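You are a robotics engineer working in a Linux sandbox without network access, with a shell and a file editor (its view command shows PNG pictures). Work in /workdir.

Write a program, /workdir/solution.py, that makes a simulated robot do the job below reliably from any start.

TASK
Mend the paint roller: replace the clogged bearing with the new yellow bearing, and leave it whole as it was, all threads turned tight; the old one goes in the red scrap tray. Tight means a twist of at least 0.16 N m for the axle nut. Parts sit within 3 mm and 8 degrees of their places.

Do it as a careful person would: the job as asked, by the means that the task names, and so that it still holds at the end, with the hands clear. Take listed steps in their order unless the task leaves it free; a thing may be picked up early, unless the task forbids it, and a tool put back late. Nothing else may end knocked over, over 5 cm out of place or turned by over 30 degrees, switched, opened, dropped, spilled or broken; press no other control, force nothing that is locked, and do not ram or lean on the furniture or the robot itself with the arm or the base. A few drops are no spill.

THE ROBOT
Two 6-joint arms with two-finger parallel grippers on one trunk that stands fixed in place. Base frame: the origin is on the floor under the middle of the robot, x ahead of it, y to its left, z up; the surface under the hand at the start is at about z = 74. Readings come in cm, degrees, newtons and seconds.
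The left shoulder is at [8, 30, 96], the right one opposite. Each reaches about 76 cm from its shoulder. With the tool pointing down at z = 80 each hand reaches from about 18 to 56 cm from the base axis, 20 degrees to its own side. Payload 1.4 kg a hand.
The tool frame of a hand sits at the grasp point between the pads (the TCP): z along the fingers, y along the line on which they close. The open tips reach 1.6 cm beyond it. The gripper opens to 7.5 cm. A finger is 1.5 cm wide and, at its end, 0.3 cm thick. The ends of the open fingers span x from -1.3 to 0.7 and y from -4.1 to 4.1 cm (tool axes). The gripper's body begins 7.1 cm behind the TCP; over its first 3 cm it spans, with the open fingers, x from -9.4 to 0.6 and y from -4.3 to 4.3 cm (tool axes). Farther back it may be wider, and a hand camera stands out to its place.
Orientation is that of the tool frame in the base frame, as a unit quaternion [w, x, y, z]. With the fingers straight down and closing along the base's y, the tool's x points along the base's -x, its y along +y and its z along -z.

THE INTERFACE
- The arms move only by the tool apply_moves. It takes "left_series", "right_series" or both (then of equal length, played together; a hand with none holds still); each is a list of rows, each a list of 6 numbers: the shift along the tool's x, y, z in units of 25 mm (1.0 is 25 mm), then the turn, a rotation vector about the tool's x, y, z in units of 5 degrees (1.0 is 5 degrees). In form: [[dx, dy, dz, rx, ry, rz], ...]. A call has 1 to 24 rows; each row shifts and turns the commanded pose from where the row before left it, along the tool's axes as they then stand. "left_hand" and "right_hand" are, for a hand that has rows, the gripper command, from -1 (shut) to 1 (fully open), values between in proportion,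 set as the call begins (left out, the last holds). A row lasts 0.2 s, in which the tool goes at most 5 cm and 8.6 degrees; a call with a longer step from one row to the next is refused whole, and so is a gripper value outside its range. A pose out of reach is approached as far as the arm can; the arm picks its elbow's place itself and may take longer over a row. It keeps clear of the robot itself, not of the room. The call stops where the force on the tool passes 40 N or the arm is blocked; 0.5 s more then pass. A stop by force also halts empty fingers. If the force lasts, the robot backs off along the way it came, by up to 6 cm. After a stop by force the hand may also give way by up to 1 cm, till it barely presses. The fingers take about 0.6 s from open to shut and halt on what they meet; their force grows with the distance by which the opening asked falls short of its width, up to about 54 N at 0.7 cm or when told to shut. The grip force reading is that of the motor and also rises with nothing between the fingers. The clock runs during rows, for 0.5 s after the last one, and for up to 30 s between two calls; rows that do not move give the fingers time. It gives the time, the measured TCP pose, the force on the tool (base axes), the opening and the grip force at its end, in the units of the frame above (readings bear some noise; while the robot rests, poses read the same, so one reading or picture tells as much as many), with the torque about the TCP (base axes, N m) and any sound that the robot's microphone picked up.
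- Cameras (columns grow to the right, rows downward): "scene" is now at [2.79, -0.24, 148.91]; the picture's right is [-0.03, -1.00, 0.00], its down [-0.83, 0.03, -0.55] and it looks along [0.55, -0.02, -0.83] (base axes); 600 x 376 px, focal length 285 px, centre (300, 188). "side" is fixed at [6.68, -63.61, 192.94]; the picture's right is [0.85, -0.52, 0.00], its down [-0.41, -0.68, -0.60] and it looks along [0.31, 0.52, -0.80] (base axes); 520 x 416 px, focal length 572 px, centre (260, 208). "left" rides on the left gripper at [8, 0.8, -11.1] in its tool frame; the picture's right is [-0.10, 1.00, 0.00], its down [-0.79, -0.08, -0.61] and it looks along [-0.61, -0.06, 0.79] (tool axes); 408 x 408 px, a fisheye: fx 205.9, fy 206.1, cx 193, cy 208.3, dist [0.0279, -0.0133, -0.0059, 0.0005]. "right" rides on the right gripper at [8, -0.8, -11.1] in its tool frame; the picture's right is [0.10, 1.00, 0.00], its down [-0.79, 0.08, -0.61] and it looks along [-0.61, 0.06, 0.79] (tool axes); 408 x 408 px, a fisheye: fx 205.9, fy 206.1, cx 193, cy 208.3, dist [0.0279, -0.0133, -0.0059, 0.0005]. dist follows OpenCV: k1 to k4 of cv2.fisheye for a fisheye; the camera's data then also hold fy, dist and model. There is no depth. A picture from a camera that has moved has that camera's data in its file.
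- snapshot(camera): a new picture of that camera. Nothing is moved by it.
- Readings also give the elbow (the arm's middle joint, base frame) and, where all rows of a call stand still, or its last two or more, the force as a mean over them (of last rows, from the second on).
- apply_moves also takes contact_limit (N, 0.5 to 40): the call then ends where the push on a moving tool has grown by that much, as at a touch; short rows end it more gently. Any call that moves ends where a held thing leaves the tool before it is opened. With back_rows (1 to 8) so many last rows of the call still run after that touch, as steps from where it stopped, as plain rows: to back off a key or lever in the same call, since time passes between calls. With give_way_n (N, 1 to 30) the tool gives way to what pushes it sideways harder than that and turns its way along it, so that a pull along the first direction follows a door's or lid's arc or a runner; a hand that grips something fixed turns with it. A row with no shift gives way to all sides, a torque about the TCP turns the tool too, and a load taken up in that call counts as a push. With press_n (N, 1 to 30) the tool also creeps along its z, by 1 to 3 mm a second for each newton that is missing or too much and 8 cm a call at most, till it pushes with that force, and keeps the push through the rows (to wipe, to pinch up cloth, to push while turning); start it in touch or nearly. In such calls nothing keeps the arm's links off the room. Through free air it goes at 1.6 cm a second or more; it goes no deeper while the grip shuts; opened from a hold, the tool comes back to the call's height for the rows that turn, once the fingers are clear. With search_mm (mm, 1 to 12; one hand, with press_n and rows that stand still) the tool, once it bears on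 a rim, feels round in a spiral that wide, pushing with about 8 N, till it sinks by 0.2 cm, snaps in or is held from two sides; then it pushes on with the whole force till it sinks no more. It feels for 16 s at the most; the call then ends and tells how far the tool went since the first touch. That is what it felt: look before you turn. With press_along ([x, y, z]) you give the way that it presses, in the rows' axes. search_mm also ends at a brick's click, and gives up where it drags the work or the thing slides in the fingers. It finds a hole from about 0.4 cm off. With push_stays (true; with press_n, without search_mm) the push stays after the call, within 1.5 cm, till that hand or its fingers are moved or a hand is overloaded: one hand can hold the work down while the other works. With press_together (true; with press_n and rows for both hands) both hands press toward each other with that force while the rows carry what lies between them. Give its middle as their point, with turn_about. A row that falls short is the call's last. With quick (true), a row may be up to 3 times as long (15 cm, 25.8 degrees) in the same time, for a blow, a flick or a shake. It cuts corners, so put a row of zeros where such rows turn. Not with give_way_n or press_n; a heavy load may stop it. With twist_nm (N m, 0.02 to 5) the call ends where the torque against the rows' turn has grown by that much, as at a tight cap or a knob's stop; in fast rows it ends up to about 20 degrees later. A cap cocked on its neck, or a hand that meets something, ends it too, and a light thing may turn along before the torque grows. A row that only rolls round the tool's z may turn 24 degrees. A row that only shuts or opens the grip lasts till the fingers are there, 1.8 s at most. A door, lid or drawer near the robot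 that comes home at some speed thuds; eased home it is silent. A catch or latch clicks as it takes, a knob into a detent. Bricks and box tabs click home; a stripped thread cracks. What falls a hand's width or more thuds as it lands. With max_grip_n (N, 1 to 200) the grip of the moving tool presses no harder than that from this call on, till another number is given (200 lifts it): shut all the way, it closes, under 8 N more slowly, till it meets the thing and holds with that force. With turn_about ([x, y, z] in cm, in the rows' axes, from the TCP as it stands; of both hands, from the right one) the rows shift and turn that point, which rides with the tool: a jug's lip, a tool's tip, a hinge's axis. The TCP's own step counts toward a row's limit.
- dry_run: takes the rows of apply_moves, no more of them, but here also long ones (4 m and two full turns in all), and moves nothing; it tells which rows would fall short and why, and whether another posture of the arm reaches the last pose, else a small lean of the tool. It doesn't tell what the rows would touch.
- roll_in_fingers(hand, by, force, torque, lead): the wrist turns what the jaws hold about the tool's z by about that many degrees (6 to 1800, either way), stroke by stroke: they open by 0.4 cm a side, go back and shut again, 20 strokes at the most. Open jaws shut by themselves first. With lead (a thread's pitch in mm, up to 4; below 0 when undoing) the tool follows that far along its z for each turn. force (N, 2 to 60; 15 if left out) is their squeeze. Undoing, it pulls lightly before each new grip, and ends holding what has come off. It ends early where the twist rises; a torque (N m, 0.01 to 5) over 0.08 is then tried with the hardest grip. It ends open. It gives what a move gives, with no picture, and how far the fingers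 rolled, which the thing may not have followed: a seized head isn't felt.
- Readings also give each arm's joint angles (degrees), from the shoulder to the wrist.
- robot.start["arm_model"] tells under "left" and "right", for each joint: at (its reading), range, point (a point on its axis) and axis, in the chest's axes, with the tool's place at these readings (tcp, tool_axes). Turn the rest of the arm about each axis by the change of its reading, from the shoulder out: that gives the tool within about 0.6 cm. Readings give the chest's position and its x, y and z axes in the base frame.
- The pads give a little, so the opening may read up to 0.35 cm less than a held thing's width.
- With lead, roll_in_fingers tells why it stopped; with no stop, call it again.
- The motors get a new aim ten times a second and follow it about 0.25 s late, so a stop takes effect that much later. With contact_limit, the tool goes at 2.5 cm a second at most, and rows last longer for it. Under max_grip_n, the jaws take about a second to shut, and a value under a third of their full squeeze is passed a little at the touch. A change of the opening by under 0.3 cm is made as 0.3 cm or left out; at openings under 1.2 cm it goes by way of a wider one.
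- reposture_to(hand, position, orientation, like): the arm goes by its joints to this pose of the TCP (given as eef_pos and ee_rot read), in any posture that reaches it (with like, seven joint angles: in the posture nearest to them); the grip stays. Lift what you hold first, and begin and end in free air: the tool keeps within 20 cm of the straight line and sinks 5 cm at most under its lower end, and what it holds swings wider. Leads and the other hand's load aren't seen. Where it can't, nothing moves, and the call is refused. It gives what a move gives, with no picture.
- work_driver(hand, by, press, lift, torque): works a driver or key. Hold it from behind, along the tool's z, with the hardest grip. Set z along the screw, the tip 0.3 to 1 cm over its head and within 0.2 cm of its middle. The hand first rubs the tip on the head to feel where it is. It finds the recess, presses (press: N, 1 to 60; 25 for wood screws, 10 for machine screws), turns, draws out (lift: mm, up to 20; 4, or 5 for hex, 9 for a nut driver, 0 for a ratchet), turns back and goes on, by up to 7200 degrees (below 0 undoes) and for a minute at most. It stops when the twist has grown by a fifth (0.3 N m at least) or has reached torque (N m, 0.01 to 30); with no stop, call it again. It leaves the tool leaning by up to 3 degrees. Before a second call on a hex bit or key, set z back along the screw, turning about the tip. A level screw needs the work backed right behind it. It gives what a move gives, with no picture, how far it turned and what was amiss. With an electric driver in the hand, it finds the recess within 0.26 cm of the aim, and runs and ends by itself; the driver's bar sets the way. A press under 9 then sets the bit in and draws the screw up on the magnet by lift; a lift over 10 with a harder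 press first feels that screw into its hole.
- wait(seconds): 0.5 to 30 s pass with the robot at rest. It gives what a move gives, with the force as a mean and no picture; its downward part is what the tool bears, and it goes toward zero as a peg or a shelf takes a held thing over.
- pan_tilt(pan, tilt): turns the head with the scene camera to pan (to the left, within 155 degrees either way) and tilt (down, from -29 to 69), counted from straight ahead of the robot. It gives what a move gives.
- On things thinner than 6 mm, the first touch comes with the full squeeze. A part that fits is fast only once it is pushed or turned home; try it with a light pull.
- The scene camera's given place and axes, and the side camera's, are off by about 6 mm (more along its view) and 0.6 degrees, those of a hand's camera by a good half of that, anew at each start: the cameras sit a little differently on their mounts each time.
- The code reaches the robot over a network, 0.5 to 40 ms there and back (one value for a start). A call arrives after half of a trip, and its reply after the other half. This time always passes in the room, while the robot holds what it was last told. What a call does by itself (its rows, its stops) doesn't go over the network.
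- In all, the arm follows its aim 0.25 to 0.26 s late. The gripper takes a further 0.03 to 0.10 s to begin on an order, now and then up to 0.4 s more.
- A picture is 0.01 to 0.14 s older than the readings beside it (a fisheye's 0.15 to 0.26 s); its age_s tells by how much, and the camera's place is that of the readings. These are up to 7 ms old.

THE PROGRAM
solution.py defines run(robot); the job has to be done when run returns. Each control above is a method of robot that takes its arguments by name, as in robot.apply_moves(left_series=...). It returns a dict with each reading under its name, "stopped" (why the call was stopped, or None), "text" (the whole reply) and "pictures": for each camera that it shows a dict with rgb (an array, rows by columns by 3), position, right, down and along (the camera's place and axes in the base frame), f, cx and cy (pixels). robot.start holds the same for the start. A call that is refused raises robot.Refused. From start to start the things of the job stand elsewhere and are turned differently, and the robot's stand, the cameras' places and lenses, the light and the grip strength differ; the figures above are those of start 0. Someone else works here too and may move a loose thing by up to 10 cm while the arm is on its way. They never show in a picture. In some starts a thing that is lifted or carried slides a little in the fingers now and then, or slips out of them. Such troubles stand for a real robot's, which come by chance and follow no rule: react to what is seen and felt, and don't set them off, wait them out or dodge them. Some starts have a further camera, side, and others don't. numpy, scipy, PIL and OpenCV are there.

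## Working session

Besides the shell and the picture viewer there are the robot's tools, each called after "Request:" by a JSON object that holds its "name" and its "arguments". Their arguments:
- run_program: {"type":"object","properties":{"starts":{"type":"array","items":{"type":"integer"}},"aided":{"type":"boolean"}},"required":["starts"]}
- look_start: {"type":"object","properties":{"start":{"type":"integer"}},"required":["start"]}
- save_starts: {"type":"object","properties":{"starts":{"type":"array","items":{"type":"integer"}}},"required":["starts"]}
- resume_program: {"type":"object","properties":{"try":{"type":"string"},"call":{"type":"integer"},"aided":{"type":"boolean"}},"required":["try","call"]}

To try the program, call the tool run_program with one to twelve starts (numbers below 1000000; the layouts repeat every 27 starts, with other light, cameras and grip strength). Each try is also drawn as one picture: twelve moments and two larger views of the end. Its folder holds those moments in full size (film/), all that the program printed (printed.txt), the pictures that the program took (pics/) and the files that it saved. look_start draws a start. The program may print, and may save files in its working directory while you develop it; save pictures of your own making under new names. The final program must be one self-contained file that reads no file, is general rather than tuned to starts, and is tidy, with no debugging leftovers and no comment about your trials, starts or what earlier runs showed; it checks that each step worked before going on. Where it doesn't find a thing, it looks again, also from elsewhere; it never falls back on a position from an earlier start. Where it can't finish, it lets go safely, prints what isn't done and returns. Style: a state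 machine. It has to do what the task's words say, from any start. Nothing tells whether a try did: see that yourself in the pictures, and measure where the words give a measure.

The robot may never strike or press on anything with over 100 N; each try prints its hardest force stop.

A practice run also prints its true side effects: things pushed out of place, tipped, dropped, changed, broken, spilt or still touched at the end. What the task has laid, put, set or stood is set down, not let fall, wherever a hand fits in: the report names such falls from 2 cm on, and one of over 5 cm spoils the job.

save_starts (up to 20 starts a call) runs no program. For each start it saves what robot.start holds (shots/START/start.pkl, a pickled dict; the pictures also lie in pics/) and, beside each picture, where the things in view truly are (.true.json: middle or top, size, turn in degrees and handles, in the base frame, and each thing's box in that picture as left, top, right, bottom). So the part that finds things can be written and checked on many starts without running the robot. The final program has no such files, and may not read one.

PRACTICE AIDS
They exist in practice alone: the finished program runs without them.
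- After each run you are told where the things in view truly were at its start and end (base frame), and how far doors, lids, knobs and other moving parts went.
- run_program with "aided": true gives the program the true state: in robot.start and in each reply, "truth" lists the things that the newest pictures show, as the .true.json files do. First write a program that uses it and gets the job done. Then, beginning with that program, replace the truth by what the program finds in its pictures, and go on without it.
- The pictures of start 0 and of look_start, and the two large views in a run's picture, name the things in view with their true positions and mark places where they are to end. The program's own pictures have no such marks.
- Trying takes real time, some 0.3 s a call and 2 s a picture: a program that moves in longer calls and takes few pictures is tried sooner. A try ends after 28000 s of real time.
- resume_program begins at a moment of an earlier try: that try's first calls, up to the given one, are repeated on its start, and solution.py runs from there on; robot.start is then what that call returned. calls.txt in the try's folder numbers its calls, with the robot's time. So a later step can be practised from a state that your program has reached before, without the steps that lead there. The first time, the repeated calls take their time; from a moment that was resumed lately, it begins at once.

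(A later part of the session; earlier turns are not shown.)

```bash
cd /workdir && ls && wc -l src/*.py && grep -n "in_tray\|def loose" src/*.py && cat dev/st.sh
```

```text
__pycache__
dev
frozen
old
pics
runs
shots
solution.py
src
start0
tmp
  304 src/a_geom.py
  141 src/b_board.py
  205 src/c_parts.py
  322 src/d_arm.py
  467 src/e_hand.py
  547 src/f_job.py
 1986 total
src/e_hand.py:33:        self.tray, self.in_tray = None, False
src/e_hand.py:36:    def loose(self):
src/e_hand.py:38:        return [part for part in self.parts if part.pose and part not in self.stack + [self.clogged] * self.in_tray]
src/f_job.py:44:        return self.finish if bench.in_tray else self.scrap
src/f_job.py:177:        undone += ["the nut is not tightened"] * (not self.tight) + ["the clogged bearing is not in the tray"] * (not bench.in_tray)
src/f_job.py:519:    def lay_in_tray(self, hand):
src/f_job.py:533:            bench.in_tray = inset(TRAY, bench.tray.inv(bench.clogged.pose.p)) > bench.clogged.radius
src/f_job.py:534:            if bench.in_tray:
src/f_job.py:536:            self.lay_in_tray(hand)
cat /tmp/st[12].txt | cut -c1-3 | sort | uniq -c; cat /tmp/st[12].txt | grep -o "{[^}]*}" | grep -v "not where\|held thing" | sort | uniq -c | sort -rn; grep -h "^BAD" /tmp/st[12].txt | cut -c1-300
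```

```bash
cd /workdir && cat src/f_job.py
```

```text
# ---------------------------------------------------------------- the job

THREAD = 0.87                    # how far the nut rises till it is off
STROKE = 150.0                   # the wrist's turn, in degrees, between two grips of the nut
RISE = 0.15 * STROKE / 360       # the nut's way in a stroke
TIGHT, TIGHT_ENOUGH = 0.34, 0.28       # twists as they are read, with up to 0.1 N m of the wrist's own friction
CENTRED = 0.17                   # how far from the axle the sleeve may be seen
MOST_TROUBLES = 12


class Job:
    """The state machine: each state is a method that returns the next one."""

    def __init__(self, robot):
        self.link, self.bench = Link(robot), Bench()
        self.hands = [Hand(self.link, side, self.bench) for side in ("left", "right")]
        self.hand = None                   # the one that works on the roller
        self.threaded, self.tight, self.twist, self.rounds = True, False, 0.0, 0
        self.misplaced = None              # a part on the axle that has to be put on anew
        self.reserved = {}
        self.entry = None                  # where, from the plate's middle, parts have been found to go on the axle

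    def run(self):
        state, troubles = self.survey, 0
        while state:
            try:
                state = state()
            except (Trouble, np.linalg.LinAlgError) as trouble:
                print(f"Trouble: {trouble}.")
                troubles += getattr(trouble, "weight", 1)
                state = self.recover if troubles <= MOST_TROUBLES else self.give_up

    def choose(self):
        """Picks the next step by what is on the axle."""
        bench = self.bench
        if bench.stack != bench.mended[:len(bench.stack)] or self.misplaced in bench.stack:
            return self.unscrew if bench.stack[-1] is bench.nut else self.take_off
        if bench.stack != bench.mended:
            return self.put_on
        if not self.tight:
            return self.screw_on
        return self.finish if bench.in_tray else self.scrap

    # -- finding things

    def survey(self):
        for hand in self.hands:
            hand.stand_by()
        for pan, tilt in ((0, 55), (-30, 58), (30, 58), (-60, 58), (60, 58), (0, 40)):
            self.link.call("pan_tilt", pan=pan, tilt=tilt)
            self.link.call("wait", seconds=0.5)
            view = self.link.view("scene")
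            board = find_board(view, lambda pose: sum((hand.body(pose) for hand in self.hands), []))
            if board:
                break
        else:
            raise Trouble("the work board is nowhere in sight")
        for hand in self.hands:
            hand.board = board
        view.pose = board.inv @ view.pose
        add_tints(view, [solid for hand in self.hands for solid in hand.body(board)], [])
        self.bench.tray = find_tray(view, [])
        self.hand = max(self.hands, key=lambda hand: hand.plan_grasp(self.bench.nut)[1])
        self.use(self.hand)
        return self.search

    def use(self, hand):
        """Gets the other hand out of the way, and this one ready."""
        for other in self.hands:
            if other is not hand:
                other.park()
        hand.state[hand.PLATE] = self.hand.state[hand.PLATE]
        if not hand.calibrated:
            hand.calibrate(np.zeros(3) if hand is self.hand else np.array([4.0, -44.0, 0.0]))
        return hand

    def lookouts(self):
        """Views of the board, one after another, from more and more places."""
        for roll in (0, 60, -60):
            for y in (-14, -28, 0, 14):
                yield self.hand, self.use(self.hand).overlook(np.array([4.0, y, 0.0]), roll)
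        for hand in self.hands:
            if hand is not self.hand:
                for y in (-28, -42):
                    yield hand, self.use(hand).overlook(np.array([4.0, y, 0.0]))

    def search(self):
        """Finds the parts whose places are not known."""
        lost = [part for part in self.bench.parts if part.pose is None]
        for hand, view in self.lookouts() if lost else ():
            for part in lost:
                part.pose = part.pose or hand.spot(part, view)
            if all(part.pose for part in lost):
                break
        self.use(self.hand)
        for part in lost:
            if part.pose is None:
                raise Lost(f"the {part.name} is nowhere in sight")
        return self.choose if self.reserved else self.reserve

    def seen_on_axle(self, part):
        """Looks from above, from up to three sides, whether a part is the top one on the axle."""
        hand, bench = self.use(self.hand), self.bench
        heights = [part.pose.p[2] if part.pose else part.seat + THREAD * (part is bench.nut)]
        for roll in (0, 50, -50):
            view, sights = hand.overlook(np.zeros(3), roll), []
            for height in (part.seat, HUB_TOP) if part is bench.sleeve else heights:
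                part.pose = upright(*hand.plate.p[:2], height)
                sights.append((hand.measure(part, view, 0.13), part.pose))
            agreement, part.pose = max(sights, key=lambda sight: sight[0])
            if agreement:
                if part is bench.sleeve and part.pose.p[2] > part.seat:
                    self.misplaced = part
                return True
        part.pose = None
        return False

    def inspect(self):
        """Checks what is known against fresh views: a part may have been moved, or have fallen on the axle."""
        bench, stack = self.bench, self.bench.stack
        self.use(self.hand).doubt_plate()
        self.hand.overlook(np.zeros(3))
        for part in stack:
            part.pose = upright(*self.hand.plate.p[:2], part.pose.p[2])
        for part in bench.parts:
            if part.pose is None and len(stack) < 4 and part.seat == bench.mended[len(stack)].seat and self.seen_on_axle(part):
                stack.append(part)
                self.threaded = part is bench.nut
        while stack and not self.seen_on_axle(stack[-1]):
            stack.pop()
            self.tight = False
        for y in (12.0, -14.0):
            loose = [part for part in bench.loose if part.pose.p[1] * y > 0]
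            view = loose and self.hand.overlook(np.array([4.0, y, 0.0]))
            for part in loose:
                if not self.hand.measure(part, view):
                    part.pose = None
        return self.search

    # -- when something has gone wrong

    def empty(self, hand):
        """Sets down what a hand holds, or notes that it is gone, and lifts the hand clear."""
        bench, part = self.bench, hand.held
        if part and hand.grips(part):
            if hand.from_axle(hand.pose @ hand.grip) < 2:
                self.lift_clear(hand)
            return self.put_aside(hand, near=hand.pose.p)
        if part:
            part.pose = hand.held = None
            bench.stack = [other for other in bench.stack if other is not part]
        if hand.opening == 0:
            hand.release(max(hand.width + 1.0, part.opening if part else 0))
        below = ABOVE_AXLE + 2 - hand.pose.p[2]
        if hand.calibrated and below > 0:
            with suppress(Trouble):
                hand.move(hand.pose.shifted((below if hand.from_axle(hand.pose) < 3.5 else 3) * UP), speed=0.8)

    def recover(self):
        if self.hand is None or not self.hand.calibrated:
            return self.survey
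        if self.threaded and self.hand.held is self.bench.nut:
            self.hand.held = None
        for hand in self.hands:
            self.empty(hand)
        return self.inspect

    def give_up(self):
        bench = self.bench
        for hand in self.hands if self.hand else ():
            for step in (self.empty, Hand.lower_and_open, Hand.park):
                with suppress(Trouble, np.linalg.LinAlgError):
                    step(hand)
        undone = [f"the {part.name} is not on the axle" for part in bench.mended if part not in bench.stack]
        undone += ["the nut is not tightened"] * (not self.tight) + ["the clogged bearing is not in the tray"] * (not bench.in_tray)
        print("Not done:", "; ".join(undone) or "the hands are not parked")

    # -- loose parts

    def room_at(self, spots, part):
        """The share that spots have of the room that a part needs; the hand needs much of it beside tall things."""
        bench = self.bench
        things = [(self.hand.plate((x, 0, 0)), 2.0, 4.0 if x and part.wall else 9.0) for x in range(0, 20, 3)]
        things += [(bench.tray.p, 8.0, 3.5)] if bench.tray else []
        for other in bench.parts:
            place = self.reserved.get(other) if other in bench.stack else other.pose and other.pose.p
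            if other is not part and place is not None:
                together = {part, other} in ({bench.sleeve, bench.new}, {bench.sleeve, bench.clogged})
                things.append((place, other.radius, 9.0 if together else 3.5))
        return np.min([(np.linalg.norm((spots - place)[:, :2], axis=1) - radius - part.radius) / gap
                       for place, radius, gap in things], axis=0)

    def spots_for(self, hand, part, grip, receiver, lean, near=None):
        """The places that a hand, and then a receiver with that lean, can reach; the best, or best near a point, first.

        Pale parts stay on the board, as they are hard to see on the table.
        """
        spots = level_grid((BOARD[0] + 3, 15, -44, PLATE[2] - 3.9), 1.0).reshape(-1, 3)
        spots = spots[spots[:, 0] > BOARD[0] + 1 + part.pieces[0][0]]
        if part.colour in (golden, black):
            spots = np.vstack([spots, level_grid(BARE_TABLE, 1.0, TABLE_TOP).reshape(-1, 3)])
        spare = hand.span(grip) - hand.distance(spots)
        spots, spare = spots[spare > 0], spare[spare > 0]
        later = receiver.span(part.grip(lean)) - receiver.distance(spots)
        if receiver is hand:
            cost = np.linalg.norm(spots, axis=1) / 80 + 1.0 * (later < 0)
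        else:
            cost = np.maximum(hand.distance(spots), receiver.distance(spots)) / 80 + 0.25 * (later < 0)
        if near is not None:
            cost += np.linalg.norm((spots - near)[:, :2], axis=1) / 10
        strain = np.clip(1 - np.minimum(spare, abs(later)) / 3, 0, 1)          # a stretched arm is less exact
        room = self.room_at(spots, part)
        return spots[np.argsort(cost + 0.25 * strain - np.minimum(room, 1.0) + 9 * (room < 0.25))]

    def receiver_of(self, part):
        """The hand that will pick a part up again, and its lean."""
        return (self.scrapper(), 30) if part is self.bench.clogged else (self.hand, part.lean)

    def reserve(self):
        """Shares out the room on the board among the parts that will come off."""
        for part in self.bench.stack * 4:
            for spot in self.spots_for(self.hand, part, part.grip(), *self.receiver_of(part))[:1]:
                self.reserved[part] = spot
        return self.choose

    def put_aside(self, hand, *receiver_and_lean, near=None):
        """Sets the held part down on the best place that the hand, and then its receiver, get well at."""
        part = hand.held
        receiver, lean = receiver_and_lean or self.receiver_of(part)
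        spots = self.spots_for(hand, part, hand.grip, receiver, lean, near)
        spots = spots[self.room_at(spots, part) > 0.15][:80]
        for least, for_receiver in ((0.4, True), (0.05, True), (0.05, False)):
            for spot in spots:
                if hand.plan_release(part, spot, hand.grip)[1] > least:
                    if not for_receiver or receiver.plan_release(part, spot, part.grip(lean))[1] > least:
                        return hand.set_down(spot)
        raise Trouble(f"there is no free place for the {part.name}")

    def helper_for(self, part, hand):
        """The lean, its score, and the hand, by choice the given one, with which a loose part is best got at."""
        leans = (part.lean, 30, 40) if part.wall else (part.lean, 10, 25, 40)
        return max(((*h.best_lean(part, leans), h) for h in (hand, *self.hands)), key=lambda option: min(option[1], 0.3))

    def obstacle(self, part, score):
        """The nearest loose part, if no hand gets at this one, or if they touch and the fingers have tried in vain."""
        def gap(other):
            return np.linalg.norm((other.pose.p - part.pose.p)[:2]) - other.radius - part.radius

        loose = [other for other in self.bench.loose if other is not part and gap(other) < 8]
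        nearest = min(loose, key=gap, default=None)
        if nearest and (score < 0 or (gap(nearest) < 0.2 and len(part.tried) > len(nearest.tried))):
            return nearest

    def fetch(self, part, hand, leans):
        """Picks up a loose part; if that hand does not get well at it, it is first moved nearer, or an obstacle away."""
        for enough in (0.3, 0.15, 0.0):
            lean, score = hand.best_lean(part, leans)
            other_lean, other_score, helper = self.helper_for(part, hand) if score < enough else (lean, score, hand)
            obstacle = self.obstacle(part, max(score, other_score))
            if obstacle:
                other_lean, _, helper = self.helper_for(obstacle, hand)
                self.use(helper).pick_up(obstacle, other_lean)
                self.put_aside(helper)
            elif score >= max(min(enough, other_score - 0.05), 0):
                return self.use(hand).pick_up(part, lean)
            else:
                self.use(helper).pick_up(part, other_lean)
                self.put_aside(helper, hand, leans[-1])
        raise Trouble(f"the {part.name} cannot be brought within reach")

    # -- the nut

    def at_nut(self, angle, rise=0.0):
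        """The tool's pose on the nut, at an angle from the middle of the wrist's range."""
        nut = self.bench.nut
        return upright(*nut.pose.p + rise * UP, self.hand.outward(nut.pose.p) + angle) @ nut.grip().inv

    def turn_wrist(self, to, rise=(0.0, 0.0), step=7.5, **options):
        """Turns the hand about the nut to an angle, in rows of `step` degrees, going from one height to another."""
        hand = self.hand
        now = wrapped(heading_of(hand.tool_at(hand.aim)) - hand.outward(self.bench.nut.pose.p))
        hand.move(*[self.at_nut(*row) for row in np.linspace((now, rise[0]), (to, rise[1]), int(abs(to - now) / step) + 2)],
                  speed=2.7, **options)

    def regrip_nut(self, angle, force=HARD_GRIP):
        hand, nut = self.hand, self.bench.nut
        hand.set_opening(nut.width + 1.3)
        self.turn_wrist(angle, (0.5, 0.5))
        hand.move(self.at_nut(angle, 0.1), speed=0.2, rest=0)
        hand.settle(self.at_nut(angle), 0.12, 0.1)
        hand.shut(force)
        if not hand.grips(nut):
            raise Trouble("the fingers missed the nut")

    def measure_nut(self):
        """Corrects the nut's place by sight; returns its height over its seat, by its parallax against the end bearing."""
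        hand, nut, below = self.hand, self.bench.nut, self.bench.end_bearing
        view, z = hand.look(), nut.pose.p[2]
        if hand.measure(below, view):
            pose, agreement, _ = nut.fit(view, upright(*below.pose.p[:2], z), (0.04, 0.04, 0.4, 0.3, 0.3), [])
            z = pose.p[2] if agreement > 0.6 else z
        nut.pose.p[2] = np.clip((nut.pose.p[2] + z) / 2, nut.seat, nut.seat + THREAD + 0.1)
        hand.measure(nut, view)
        return z - nut.seat

    def nut_is_free(self):
        """A light pull tells whether the nut has left its thread."""
        hand = self.hand
        tool, before = hand.tool_at(hand.aim), hand.pose.p[2]
        hand.move(tool.shifted(0.7 * UP), speed=0.4)
        free = hand.pose.p[2] - before > 0.3
        if not free:
            hand.move(tool)
        return free

    def unscrew(self):
        hand, nut = self.hand, self.bench.nut
        self.threaded, self.tight = True, False
        hand.approach(nut)
        for count in range(36):
            self.regrip_nut(-STROKE / 2)
            self.turn_wrist(STROKE / 2, (0, RISE))
            nut.pose.p[2] = min(nut.pose.p[2] + RISE, nut.seat + THREAD + 0.04)
            if count % 4 == 3:
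                self.measure_nut()
            if nut.pose.p[2] > nut.seat + THREAD - 0.1:
                hand.hold(nut)
                if self.nut_is_free():
                    self.threaded = False
                    return self.set_aside
                hand.held = None
        raise Trouble("the nut does not come off")

    def screw_on(self):
        """Runs the nut down to its seat, stroke by stroke, in a light grip that slips before the twist gets high."""
        hand, nut = self.hand, self.bench.nut
        self.threaded, spare = True, 2
        if hand.held:
            hand.held, nut.pose = None, upright(*nut.pose.p[:2], nut.seat + THREAD - 0.1)
        else:
            hand.approach(nut)
            self.regrip_nut(STROKE / 2, LIGHT_GRIP)
        for count in range(26):
            watch = {"step": 5.0, "twist_nm": 0.25} if nut.pose.p[2] < nut.seat + 0.15 else {}
            try:
                self.turn_wrist(-STROKE / 2, (-0.1, -0.1 - RISE), **watch)
            except Stopped:
                break
            spare -= nut.pose.p[2] < nut.seat + RISE
            nut.pose.p[2] = max(nut.pose.p[2] - RISE, nut.seat)
            if spare < 0 or (watch and hand.reading("ft_torque")[2] > 0.22):
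                break
            if count % 2 == 0:
                self.measure_nut()
            self.regrip_nut(STROKE / 2, LIGHT_GRIP)
        return self.tighten

    def tighten(self):
        """Turns the nut degree by degree till the twist is there; the fingers may roll over its corners on the way."""
        hand, nut, self.twist = self.hand, self.bench.nut, 0.0
        hand.release(nut.width + 1.3)
        hand.move(hand.pose.shifted(0.6 * UP), speed=0.3)
        self.measure_nut()
        self.regrip_nut(20)
        for angle in range(19, -27, -1):
            self.turn_wrist(angle)
            self.twist = max(self.twist, hand.reading("ft_torque")[2])
            if self.twist > TIGHT:
                break
        hand.let_go(nut, nut.pose)
        if self.twist < TIGHT_ENOUGH:
            self.rounds += 1
            if self.rounds % 5 == 0:
                raise Trouble("the nut does not get tight")
        elif self.measure_nut() > 0.4:
            self.misplaced = nut
            raise Trouble("the nut has jammed above its seat")
        else:
            self.tight = True
            return self.centre_sleeve
        return self.choose

    def centre_sleeve(self):
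        """The sleeve has play round the core: where it is seen off the axle, a soft pinch moves it back."""
        hand, sleeve, nut = self.hand, self.bench.sleeve, self.bench.nut
        for _ in range(3):
            view = hand.look()
            if not (hand.measure(nut, view) and hand.measure(sleeve, view)):
                raise Trouble("the sleeve or the nut is not seen on the axle")
            x, y, _ = sleeve.pose.p - nut.pose.p
            if np.hypot(x, y) < CENTRED:
                break
            angle = (np.degrees(np.arctan2(y, x)) - hand.outward(nut.pose.p)) % 180 - 90
            hand.set_opening(7.5)
            self.turn_wrist(angle, (2.5, 2.5))
            hand.move(self.at_nut(angle, -3.5), speed=0.6)
            hand.settle(self.at_nut(angle, -3.6), 0.06, 0.3)
            hand.shut(SOFT_GRIP)
            hand.release(7.5)
            hand.move(self.at_nut(angle, 2.5), speed=0.8)
        return self.choose

    # -- taking the roller apart

    def take_off(self):
        part = self.bench.stack[-1]
        self.hand.take(part, higher=0.1 if part is self.bench.end_bearing else 0.0)
        return self.set_aside

    def lift_clear(self, hand):
        """Lifts the held part along the axle till it is seen above it."""
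        part, heading = hand.held, heading_of(hand.pose)
        if part.wall and (hand.pose @ hand.grip).p[2] < HUB_TOP:
            hand.carry(upright(*hand.plate.p[:2], HUB_TOP + 2, heading), 0.4)
            hand.held_pose()
        for _ in range(3):
            hand.carry(upright(*hand.plate.p[:2], ABOVE_AXLE, heading), 0.5)
            if hand.held_pose().p[2] > AXLE_TOP + 0.5:
                self.bench.stack = [other for other in self.bench.stack if other is not part]
                self.misplaced = None if part is self.misplaced else self.misplaced
                return hand.ease()
        raise Trouble(f"the {part.name} does not come off the axle")

    def set_aside(self):
        self.lift_clear(self.hand)
        self.put_aside(self.hand)
        return self.choose

    # -- putting it together

    def slip_over(self, place, edge, heading):
        """Lowers the held part past an edge at that height; where it catches, it lifts and tries beside. Returns where."""
        hand = self.hand
        through = edge - (0.22 if hand.held is self.bench.nut else 0.4)
        for count in range(28):
            spot = place + 0.07 * np.sqrt(count) * np.array([np.cos(2.4 * count), np.sin(2.4 * count)])
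            if hand.tap(upright(*spot, edge, heading), 1.0 if hand.held.wall else 0.8) < through:
                return spot
        raise Trouble(f"the {hand.held.name} does not go on")

    def put_on(self):
        """Fetches the next part and threads it on the axle; the sleeve also has to go over the bearing's hub."""
        hand, bench = self.hand, self.bench
        part = bench.mended[len(bench.stack)]
        self.fetch(part, hand, (part.lean,))
        heading, score = hand.plan_axle(part, hand.grip)
        if score < 0:
            raise Trouble(f"the {part.name} lies badly in the fingers")
        hand.travel(upright(*hand.plate.p[:2], ABOVE_AXLE, heading) @ hand.grip.inv)
        hand.shut(LIGHT_GRIP)
        if part is bench.new:              # only at its planned lean does the hand get down beside the axle
            hand.check_hold()
        else:
            hand.held_pose()
        place = hand.plate.p[:2]
        if part is bench.sleeve:
            place = upright(*place, 0, heading)(-CORE)[:2]
            hand.align(upright(*place, AXLE_TOP + 1.0, heading), 0.3, 2)
            hand.carry(upright(*place, HUB_TOP + 1.2, heading))
            hand.held_pose()
            self.slip_over(place, HUB_TOP, heading)
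        else:
            if self.entry is None:
                self.entry = 0.1 * unit((hand.shoulder - hand.plate.p)[:2])
            self.entry = self.slip_over(place + self.entry, AXLE_TOP, heading) - place
        bench.stack.append(part)
        return self.screw_on if part is bench.nut else self.seat

    def seat(self):
        """Lowers the held part to its seat, lets go, and checks that it sits there.

        The core may stick on a hub, short of its seat; the end bearing, which the axle guides, then presses it home.
        """
        hand, bench, part = self.hand, self.bench, self.hand.held
        goal = upright(*hand.plate.p[:2], part.seat, heading_of(hand.pose))
        if part is bench.sleeve:
            goal = goal @ Pose(-CORE / 2)
        above, short = (0.9, 0.3) if part is bench.end_bearing else (0.4, 0.85)
        for _ in range(3):
            hand.carry(goal.shifted((above + 0.2) * UP), 0.4)
            hand.align(goal.shifted(above * UP), 0.1, 2)
            hand.carry(goal.shifted(-0.35 * UP), 0.2)
            if part is bench.end_bearing and hand.held_pose().p[2] > part.seat + 0.2:
                hand.press(goal)
            if hand.held_pose().p[2] < part.seat + short:
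                break
        else:
            self.misplaced = bench.sleeve if part is bench.end_bearing else None
            raise Trouble(f"the {part.name} does not get down to its seat")
        hand.let_go(part, goal)
        if not hand.measure(part, hand.look()):
            raise Trouble(f"the {part.name} is not seen on its seat")
        return self.choose

    # -- the scrap

    def scrapper(self):
        """The hand that is nearer to the tray."""
        tray = self.bench.tray.p if self.bench.tray else np.array([9.0, BOARD[2], 0.0])
        return min(self.hands, key=lambda hand: hand.distance(tray))

    def locate_tray(self, hand):
        bench = self.bench
        point = bench.tray.p if bench.tray else np.array([9.0, BOARD[2] + 8, 0.0])
        for roll, y in ((0, 0), (50, 0), (-50, 0), (0, 12)):
            tray = find_tray(hand.overlook(point + (0, y, 0), roll), hand.solids(bench.tray))
            if tray:
                bench.tray = tray
                return
        raise Trouble("the scrap tray is nowhere in sight")

    def tray_is_there(self, hand):
        view, ring = hand.look(), self.bench.tray(4 * circle(30) + TRAY_FLOOR * UP)
        ring = ring[view.sees(ring, hand.solids(self.bench.tray))]
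        return len(ring) > 0 and view.look_up(red(*view.tints), view.project(ring)).mean() > 0.75

    def lay_in_tray(self, hand):
        bench = self.bench
        self.fetch(bench.clogged, hand, (10, 25, 35))
        for _ in range(3):
            hand.bring_over(bench.tray(TRAY_FLOOR * UP))
            if self.tray_is_there(hand):
                break
            self.locate_tray(hand)
        hand.set_down(bench.tray(TRAY_FLOOR * UP), 0.15)

    def scrap(self):
        bench, hand = self.bench, self.scrapper()
        for _ in range(3):
            self.locate_tray(self.use(hand))
            bench.in_tray = inset(TRAY, bench.tray.inv(bench.clogged.pose.p)) > bench.clogged.radius
            if bench.in_tray:
                return self.choose
            self.lay_in_tray(hand)
        raise Trouble("the clogged bearing is not seen in the tray")

    def finish(self):
        for hand in self.hands:
            hand.park()
        print(f"Done: the roller is whole with its new bearing, its nut is tight ({self.twist:.2f} N m),",
              "and the clogged bearing is in the tray.")


def run(robot):
    Job(robot).run()
```

```bash
cd /workdir && cat src/e_hand.py
```

```text
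# ---------------------------------------------------------------- a hand at the bench

CARRYING_GRIP, SOFT_GRIP, LIGHT_GRIP, HARD_GRIP = 5, 10, 20, 50
WRIST = (-4.4, 0.0, -16.6)         # where the wrist's axes meet, in the tool frame


def hand_balls(width):
    """Centres in the tool frame, and radii, of balls that cover the gripper, the wrist and the camera."""
    balls = []
    for z in np.arange(1.4, -6.3, -0.95):
        back, thick = min(0.0, 1.03 * z - 1.4), 0.3 * (2.2 - z)
        for x in np.linspace(0.7 - thick / 2, back + thick / 2, int(2 + (0.7 - back) / (thick + 0.5))):
            balls += [(x, side * (width + thick) / 2, z, thick / 2 + 0.15) for side in (-1, 1)]
    balls += [(x, y, -8.6, 1.7) for x in np.linspace(-8, -0.9, 4) for y in np.linspace(-3, 3, 5)]
    balls += [(-4.4, 0, z, 3.6) for z in (-12, -15, -18, -21, -24)]
    balls += [(x, 0, -13.2, 1.5) for x in (1, 3, 5)] + [(8.4, 0, -12.2, 3.0)]
    balls = np.array(balls)
    return balls[:, :3], balls[:, 3]


class Bench:
    """What stands where; `stack` lists the parts on the axle from below."""

    def __init__(self):
        self.parts = self.clogged, self.new, self.sleeve, self.end_bearing, self.nut = roller_parts()
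        self.stack = [self.clogged, self.sleeve, self.end_bearing, self.nut]
        self.mended = [self.new, self.sleeve, self.end_bearing, self.nut]
        for part in self.stack:
            part.pose = upright(0, 0, part.seat)
        self.end_bearing.flats = 22.5
        self.tray, self.in_tray = None, False

    @property
    def loose(self):
        """The parts that are known to stand on the board or the table."""
        return [part for part in self.parts if part.pose and part not in self.stack + [self.clogged] * self.in_tray]


class Hand(Arm):
    """An arm that knows the bench: it keeps clear of things, and takes and sets down parts."""
    ROW_WEIGHTS = np.array([1.0, 1.0, 0.7, 0.45, 0.4, 0.4])     # bounds on the tool's way, in cm for a joint's degree

    def __init__(self, link, side, bench):
        super().__init__(link, side)
        self.bench, self.held, self.grip = bench, None, None
        self.calibrated, self.resting = False, None

    def solids(self, *but):
        """What stands on the bench, the axle first, and the arm's own foot."""
        solids = frame_solids(self.plate) + self.body(self.board)[:2]
        for part in self.bench.parts:
            if part.pose and part not in but:
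                solids += part.solids()
        if self.bench.tray and self.bench.tray not in but:
            solids += tray_walls(self.bench.tray)
        return solids

    def floor(self, points, margin=0.0):
        """The height of the table, the board, the tray or the base plate under points, or within a margin of them."""
        levels = [(PLATE, self.plate, PLATE_TOP), (TRAY, self.bench.tray, TRAY_FLOOR), (BOARD, Pose(), 0.0)]
        levels = [(inset(bounds, pose.inv(points)) > -margin, z) for bounds, pose, z in levels if pose]
        return np.select(*zip(*levels), TABLE_TOP)

    # -- planning

    def distance(self, points):
        """The level distance from the shoulder to points."""
        return np.linalg.norm((points - self.shoulder)[..., :2], axis=-1)

    def from_axle(self, pose):
        return np.linalg.norm((pose.p - self.plate.p)[:2])

    def outward(self, point):
        """The heading from the shoulder to a point."""
        x, y, _ = point - self.shoulder
        return np.degrees(np.arctan2(y, x))

    def reach(self, pose):
        """As joints_for, whatever the arm's posture is now."""
        outward = self.outward(pose.p)
        swing, roll = wrapped(outward - self.outward(self.tool_at(self.home).p)), wrapped(heading_of(pose) - outward)
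        first, last = np.sign(self.kinematics.axes[[0, 5], 2])
        return self.joints_for(pose, np.array([self.home[0] + first * swing, 35, 80, 45, 90, last * roll]))

    def wrist_motor(self, pose):
        """The centres of two balls round the motor that stands out from the wrist, however the hand is rolled."""
        across = np.cross(UP, pose(WRIST) - self.shoulder)
        return pose(WRIST) + np.outer((4, 8), unit(np.cross(pose.R[:, 2], across)))

    def clearance(self, poses, width, solids, load=None):
        """The least room that the hand, and the part in it, have at each of the poses."""
        centres, radii = hand_balls(width)
        if load is not None:
            disc = np.vstack([circle(14) * (load.radius - 0.5), circle(6) * (load.radius - 0.5) / 2, np.zeros(3)])
            rims = np.vstack([disc + z * UP for z in np.linspace(0.5, load.height - 0.5, int(load.height) + 1)])
            centres, radii = np.vstack([centres, self.grip(rims)]), np.r_[radii, np.full(len(rims), 0.6)]
        points, radii = np.vstack([np.vstack([pose(centres), self.wrist_motor(pose)]) for pose in poses]), np.r_[radii, 4, 4]
        behind = BOARD[1] - points[:, 0]           # other things stand behind the board
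        limits = [behind, 4 * (points[:, 2] - self.floor(points, 0.5))]
        room = np.min([solid.distance(points) for solid in solids] + limits, axis=0)
        return (room.reshape(len(poses), -1) - radii).min(1)

    def best_lean(self, part, leans):
        """The first lean, of those given, with which the hand gets well at a part, and its score."""
        scores = [min(self.plan_grasp(part, lean)[1], 0.85) for lean in leans]
        return leans[np.argmax(scores)], max(scores)

    def span(self, grip):
        """How far from its shoulder the hand gets well at a part on the board with that grip."""
        near, far, way = 30.0, 64.0, unit(-self.shoulder[:2])
        while far - near > 0.5:
            middle = (near + far) / 2
            place = np.r_[self.shoulder[:2] + middle * way, 2.5]
            fine = any(self.reach(upright(*place, self.outward(place) + roll) @ grip.inv)[1] > 8 for roll in (0, 105, -105))
            near, far = (middle, far) if fine else (near, middle)
        return near

    def best_heading(self, place, grip, rise, width, solids, flats=None, tried=()):
        """The heading at which a part with that grip is best reached at a place and above it, and a score (usable from 0).

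        Headings that meet the part's flats come first, and those that have been tried come last.
        """
        best, outward = (None, -9.0), self.outward(place)
        options = [(roll, 1.0 if flats is None else 0.1) for roll in range(-110, 111, 10)]
        if flats is not None:
            options += [(roll, 1.0) for roll in np.arange((flats - outward) % 45 - 135, 111, 45) if roll > -111]
        for roll, weight in options:
            tool = upright(*place, outward + roll) @ grip.inv
            margin = self.reach(tool.shifted(rise * UP))[1]
            if margin > 2:
                margin = min(margin, self.reach(tool)[1])
                room = self.clearance([tool.shifted(z * UP) for z in np.linspace(0, rise + 5, 7)], width, solids).min()
                score = min((margin - 2) / 13, (room - 0.5) / 2, 1.0) * (1 - abs(roll) / 1000)
                if score > 0:
                    score *= weight * 0.5 ** sum(abs(wrapped(outward + roll - heading)) < 25 for heading in tried)
                if score > best[1]:
                    best = (outward + roll, score)
        return best

    def raised(self, pose, z):
        """The joint readings for a pose raised to a height, drawn in or out and leant as far as the reach asks, or None."""
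        heading = turn([0, 0, self.outward(pose.p)])
        for k in (*range(12), -2, -4, -6):
            q, margin = self.reach(pose.nudged(np.r_[heading @ (-k, 0, z - pose.p[2]), heading @ (0, -2 * k, 0)]))
            if margin > 2:
                return q

    def ways_to(self, goal, end):
        """Ways to a pose as lists of joint readings: ever higher ones, then such as pass nearer to the shoulder."""
        here = self.tool_at(self.aim)
        for inward in (0, 9):
            up, down = [self.aim], [end]
            for z in range(0, 37, 3):
                up += [self.raised(here, z)] if z > here.p[2] + 0.5 else []
                down += [self.raised(goal, z)] if z > goal.p[2] + 0.5 else []
                if up[-1] is None or down[-1] is None:
                    break
                halfway = self.tool_at((up[-1] + down[-1]) / 2)
                halfway = halfway.shifted(turn([0, 0, self.outward(halfway.p)]) @ (-inward, 0, 0))
                between = [self.raised(halfway, halfway.p[2])] if inward else []
                if all(q is not None for q in between):
                    yield up + between + down[::-1]

    def travel(self, goal):
        """Goes to a pose through free air, as low as is safe."""
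        end, margin = self.reach(goal)
        if margin < 0:
            raise Trouble(f"a pose is out of the {self.side} arm's reach")
        solids, best, way = self.solids(self.held), -0.8, None
        for corners in self.ways_to(goal, end):
            path = corners[:1]
            for q in corners[1:]:
                path += list(np.linspace(path[-1], q, int(abs(q - path[-1]) @ self.ROW_WEIGHTS / 3) + 2)[1:])
            fine = np.vstack([np.linspace(a, b, 2, endpoint=False) for a, b in zip(path, path[1:])] + [end])
            room = self.clearance([self.tool_at(q) for q in fine], self.width, solids, self.held)
            gone = np.r_[0, np.cumsum(abs(np.diff(fine, axis=0)) @ self.ROW_WEIGHTS)]
            needed = np.minimum(np.minimum(room[0] + gone / 12, room[-1] + (gone[-1] - gone) / 12) - 0.25, 2.0)
            spare = np.maximum(room - needed, np.minimum(0.6 * (room - 1.4), -0.1)).min()
            if spare > best + 0.1:
                best, way = spare, path
            if best > 0:
                break
        if way is None:
            raise Trouble(f"the {self.side} hand finds no free way")
        self.follow(way[1:])
        self.learn_trail(way[-1] - way[max(-3, -len(way))])

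    def stand_by(self):
        """Lifts the hand from where it starts, and swings it out to its own side."""
        if self.resting is not None:
            return self.park()
        self.move(self.pose.shifted([-2, 0, 9]))
        way = self.kinematics.points[0, 1] * self.kinematics.axes[0, 2]
        out = np.sign(self.kinematics.points[0, 1]) * self.outward(self.pose.p)
        self.resting = self.aim + np.eye(6)[0] * np.sign(way) * max(35 - out, 0)
        self.follow(np.linspace(self.aim, self.resting, 9)[1:])

    def park(self):
        if abs(self.aim - self.resting).max() > 1:
            self.travel(self.tool_at(self.resting))

    def overlook(self, point, roll=0.0, lean=15.0):
        """Takes a picture from above a point, or from as near to that as the arm gets."""
        outward = turn([0, 0, self.outward(point)])
        beyond = max(self.distance(point) - 38, 0)
        place = np.r_[point[:2], AXLE_TOP + 6] - outward @ (beyond + 2, 0, 0)
        self.travel(Pose(place, outward @ turn([0, -lean, 0]) @ tool_axes(roll)))
        return self.look()

    def calibrate(self, point):
        """Learns from views of the board how the hand and its camera truly lie."""
        for _ in range(3):
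            self.forget()
            self.set_opening(7.5)
            views = [self.overlook(point)]
            if self.calibrate_mount():
                self.forget()
                views += [self.overlook(point, roll) for roll in (0, 50, -50, 0)]
                self.calibrated = min(view.agreement for view in views[-2:]) > 0.55
                if self.calibrated:
                    return
            point = point - 6 * unit(point - (9, -26, 0))
        raise Trouble(f"the {self.side} hand's camera does not make out the board")

    # -- seeing parts

    def look(self):
        if self.held:
            self.held.pose = self.pose @ self.grip
        return self.take_view(self.solids())

    def measure(self, part, view, spread=0.3):
        """Finds a standing part near where it was, or near the axle if it is on it; returns the agreement, or 0."""
        guess = part.pose
        if part in self.bench.stack:
            guess, spread = upright(*self.plate.p[:2], guess.p[2]), 0.13
        pose, agreement, colour = part.fit(view, guess, (spread, spread, 0.04, 0.3, 0.3), self.solids(part))
        found = convincing(agreement, colour)
        part.pose = upright(*pose.p[:2], guess.p[2]) if found else guess
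        return agreement * found

    def spot(self, part, view):
        """Looks for a lost part all over a picture; returns the best pose, if there is one."""
        solids, best, found = self.solids(part), 0.6, None
        others = [other for other in self.bench.parts if other.pose and other is not part]
        for place in part.likely_places(view, solids):
            if any(np.linalg.norm((other.pose.p - place)[:2]) < other.radius for other in others):
                continue
            guess = upright(*place[:2], self.floor(place, part.radius / 2))
            pose, agreement, colour = part.fit(view, guess, (0.5, 0.5, 0.04, 0.3, 0.3), solids)
            if min(agreement, colour) > best:
                best, found = min(agreement, colour), upright(*pose.p[:2], guess.p[2])
        return found

    def held_pose(self):
        """Looks where the held part is, and how it lies in the fingers, in which it may have slid."""
        view, part = self.look(), self.held
        if not self.grips(part):
            raise Trouble(f"the {part.name} has slipped out of the fingers")
        guess, solids, sway = view.tool @ self.grip, self.solids(part), 1.0 if part.wall else 0.3
        pose, agreement, colour = part.fit(view, guess, (0.1, 0.04, 0.05, sway, 0.7), solids, part.pinch)
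        if agreement < 0.65 or np.linalg.norm(pose.p - guess.p) > 0.15:
            slid = part.fit(view, guess, (0.3, 0.05, 0.3, 2 * sway, 4.0), solids, part.pinch)
            if slid[1] > agreement + 0.12:
                pose, agreement, colour = slid
        if convincing(agreement, colour):
            self.grip = view.tool.inv @ pose
        part.pose, part.tried = view.tool @ self.grip, []
        return part.pose

    def check_hold(self):
        """Looks whether the held part still lies in the fingers as it did; if not, it is to be taken anew.

        It goes by the direction in which the bore is seen, which a picture tells much better than the distance.
        """
        part, before = self.held, self.true_mount.inv @ self.grip
        self.held_pose()
        after, bore = self.true_mount.inv @ self.grip, part.height * UP
        slid = angle_between(before(bore), after(bore)) > 0.4 or angle_between(before.R[:, 2], after.R[:, 2]) > 5
        if slid and part.retakes:
            part.retakes -= 1
            raise Trouble(f"the {part.name} has slid in the fingers")

    # -- taking and setting down

    def rise_for(self, part):
        """How far the hand has to rise from its grasp till the fingertips are above the part, and above the axle."""
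        top = AXLE_TOP - part.pose.p[2] if part in self.bench.stack else part.height
        return max(top, part.height) - part.pinch + 2.0

    def plan_axle(self, part, grip, **wishes):
        """As best_heading, for the way between a part's seat and above the axle."""
        beside = self.solids(part, *self.bench.stack)[1:]
        place = np.r_[self.plate.p[:2], part.seat]
        return self.best_heading(place, grip, ABOVE_AXLE - part.seat, part.opening, beside, **wishes)

    def plan_grasp(self, part, lean=None):
        """On the axle, fingers that miss a part's flats would twist it, and wedge it in the core."""
        if part in self.bench.stack:
            return self.plan_axle(part, part.grip(lean), flats=part.flats, tried=part.tried)
        rise, solids = self.rise_for(part), self.solids(part)
        return self.best_heading(part.pose.p, part.grip(lean), rise, part.opening, solids, tried=part.tried)

    def plan_release(self, part, place, grip):
        return self.best_heading(place, grip, 2.5, part.opening, self.solids(part))

    def hover_over(self, part, lean=None):
        """Brings the open fingers above a part, wherever it has got to; returns the heading."""
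        for _ in range(5):
            heading, score = self.plan_grasp(part, lean)
            if score < 0:
                raise Trouble(f"the {self.side} hand cannot get at the {part.name}")
            expected = part.pose.p
            self.set_opening(part.opening)
            self.travel(upright(*expected + self.rise_for(part) * UP, heading) @ part.grip(lean).inv)
            if not self.measure(part, self.look()) and part not in self.bench.stack:
                break
            if np.linalg.norm(part.pose.p - expected) < 1.0:
                part.tried.append(heading)
                return heading
        raise Trouble(f"the {part.name} is not where it was")

    def approach(self, part, lean=None, higher=0.0):
        """Brings the open fingers round a part; tells whether they got down that far."""
        def grasp(above=0.0):
            return upright(*part.pose.p + (higher + above) * UP, heading) @ part.grip(lean).inv

        heading, ready = self.hover_over(part, lean), 1.6 if part.wall else 0.7
        self.move(grasp(self.rise_for(part)), speed=0.4, rest=0)
        self.move(grasp(ready), speed=0.8)
        if not self.measure(part, self.look(), 0.15) and part not in self.bench.stack:
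            raise Trouble(f"the {part.name} is not between the fingers")
        self.settle(grasp(ready), 0.08 if part.wall else 0.3, 0.3)
        self.move(grasp(0.1), speed=0.2)
        return self.settle(grasp(), 0.12, 0.08, tries=8)[2] > (-0.22 if part.wall else -0.3)

    def grips(self, part):
        return self.opening == 0 and abs(self.width - part.width) < 0.4

    def shut(self, force):
        """Shuts the fingers; a part that shifts between them may stop that early."""
        with suppress(Stopped):
            self.set_opening(0, max_grip_n=force)
        self.play([], 1, **{f"{self.side}_hand": -1.0})

    def ease(self):
        """A small part needs little grip in free air, and a firm one would shoot it away if it slipped."""
        if not self.held.wall:
            self.shut(CARRYING_GRIP)

    def hold(self, part):
        """Notes how a standing part lies in the fingers that have shut on it."""
        view, sway = self.look(), 2.0 if part.wall else 0.3
        part.pose = upright(*part.pose.p, heading_of(view.tool))
        pose, agreement, _ = part.fit(view, part.pose, (0.13, 0.13, 0.04, sway, sway), self.solids(part), part.height / 2)
        self.held, self.grip = part, view.tool.inv @ (pose if agreement > 0.45 else part.pose)

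    def take(self, part, lean=None, higher=0.0):
        """Grasps a part; where the fingers meet something wider or narrower, they try higher or lower."""
        for _ in range(4):
            if self.approach(part, lean, higher):
                self.shut(LIGHT_GRIP)
                if not self.grips(part):
                    higher += 0.2 * np.sign(self.width - part.width)
                else:
                    self.hold(part)
                    ahead, _, above = (self.grip.inv @ part.grip(lean))((0, 0, part.pinch)) - (part.pinch + higher) * UP
                    if abs(ahead) < 0.5 and -0.4 < above < (0.22 if part.wall else 0.4):
                        return
            self.let_go(part, part.pose)
        raise Trouble(f"the fingers get no good hold of the {part.name}")

    def carry(self, pose, speed=0.6):
        self.move(pose @ self.grip.inv, speed=speed)

    def align(self, pose, within=0.06, looks=4):
        """Brings the held part to a pose by sight."""
        for _ in range(looks):
            self.settle(pose, 0.8 * within, 0.1 + within / 2, self.grip, 6 if self.held.wall else 12)
            error = self.held_pose().step_to(pose)
            if np.hypot(*error[:2]) < within and abs(error[2]) < 0.15 + within and np.hypot(*error[3:5]) < 1.0 + 4 * within:
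                break

    def tap(self, pose, depth):
        """Lowers the held part from just above a pose to below it; returns the height that it gets to.

        Only the shoulder moves, so that the other joints keep the aim by their friction.
        """
        q = self.joints_for(pose @ self.grip.inv)[0]
        down = np.eye(6)[1] / (pose.p[2] - (self.tool_at(q + np.eye(6)[1]) @ self.grip).p[2])
        above = self.tool_at(q - 0.3 * down) @ self.grip
        self.carry(above.shifted(0.1 * UP), 0.3)
        self.align(above, self.held.slack, 3)
        q = self.read_joints()
        way = (self.pose @ self.grip).p[2] - pose.p[2] + depth
        self.follow([q + d * down for d in np.linspace(0, way, 7)[1:]])
        felt = (self.pose @ self.grip).p[2]
        return max(felt, self.held_pose().p[2])

    def press(self, pose):
        """Presses the held part straight down toward a pose, harder and harder, and eases off again."""
        def height():
            return (self.pose @ self.grip).p[2] - pose.p[2]

        def straight():
            return self.joints_for(pose.shifted(height() * UP) @ self.grip.inv)[0]

        self.shut(HARD_GRIP)
        correction = np.zeros(6)
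        with suppress(Stopped):
            for force in range(7, 35, 3):
                q = straight()
                lever = np.degrees(derivative(lambda d: self.tool_at(q + d)(PAD)[2], 6)) / 100
                push = self.trail.mean(0) + correction - force * lever / self.STIFFNESS
                self.play(np.linspace(self.command, q + push, 4)[1:], 1)
                correction += 0.5 * (straight() - self.read_joints())
                if height() < -0.25:
                    break
        self.aim = straight()
        self.play(np.linspace(self.command, self.aim + self.trail.mean(0), 6)[1:], 1)

    def let_go(self, part, place):
        """Opens where the part stands, and rises clear of it."""
        tool = self.pose
        part.pose, self.held = upright(*place.p), None
        if part.flats is not None:
            part.flats = heading_of(tool)
        self.release(max(part.opening, self.width + 1.0))
        self.move(tool.shifted(self.rise_for(part) * UP), speed=0.8)

    def pick_up(self, part, lean=None):
        self.take(part, lean)
        self.ease()
        self.carry(upright(*part.pose.p + 2.5 * UP, heading_of(self.pose)))
        self.check_hold()

    def bring_over(self, place):
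        """Carries the held part to just above a place; returns its pose on that place."""
        heading, score = self.plan_release(self.held, place, self.grip)
        if score < 0:
            raise Trouble(f"the {self.side} hand cannot set the {self.held.name} down there")
        self.travel(upright(*place + 2.5 * UP, heading) @ self.grip.inv)
        return upright(*place, heading)

    def set_down(self, place, within=0.4):
        """Stands the held part on a place."""
        part, goal = self.held, self.bring_over(place)
        self.held_pose()
        self.carry(goal.shifted(0.7 * UP))
        self.settle(goal.shifted(0.6 * UP), within, 0.3, self.grip)
        self.carry(goal.shifted(-0.25 * UP), 0.25)
        self.let_go(part, upright(*self.held_pose().p[:2], place[2]))
        if not self.measure(part, self.look()):
            raise Trouble(f"the {part.name} does not stand where it was set down")

    def lower_and_open(self):
        """The last resort: lowers a held part where it is, till it touches something, and lets go."""
        if self.held:
            for _ in range(8):
                before = (self.pose @ self.grip).p
                with suppress(Stopped):
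                    self.move(self.pose.shifted((self.floor(before) - before[2]) * UP), speed=0.4, contact_limit=12)
                if (self.pose @ self.grip).p[2] > before[2] - 0.2:
                    break
            self.let_go(self.held, self.pose @ self.grip)
```

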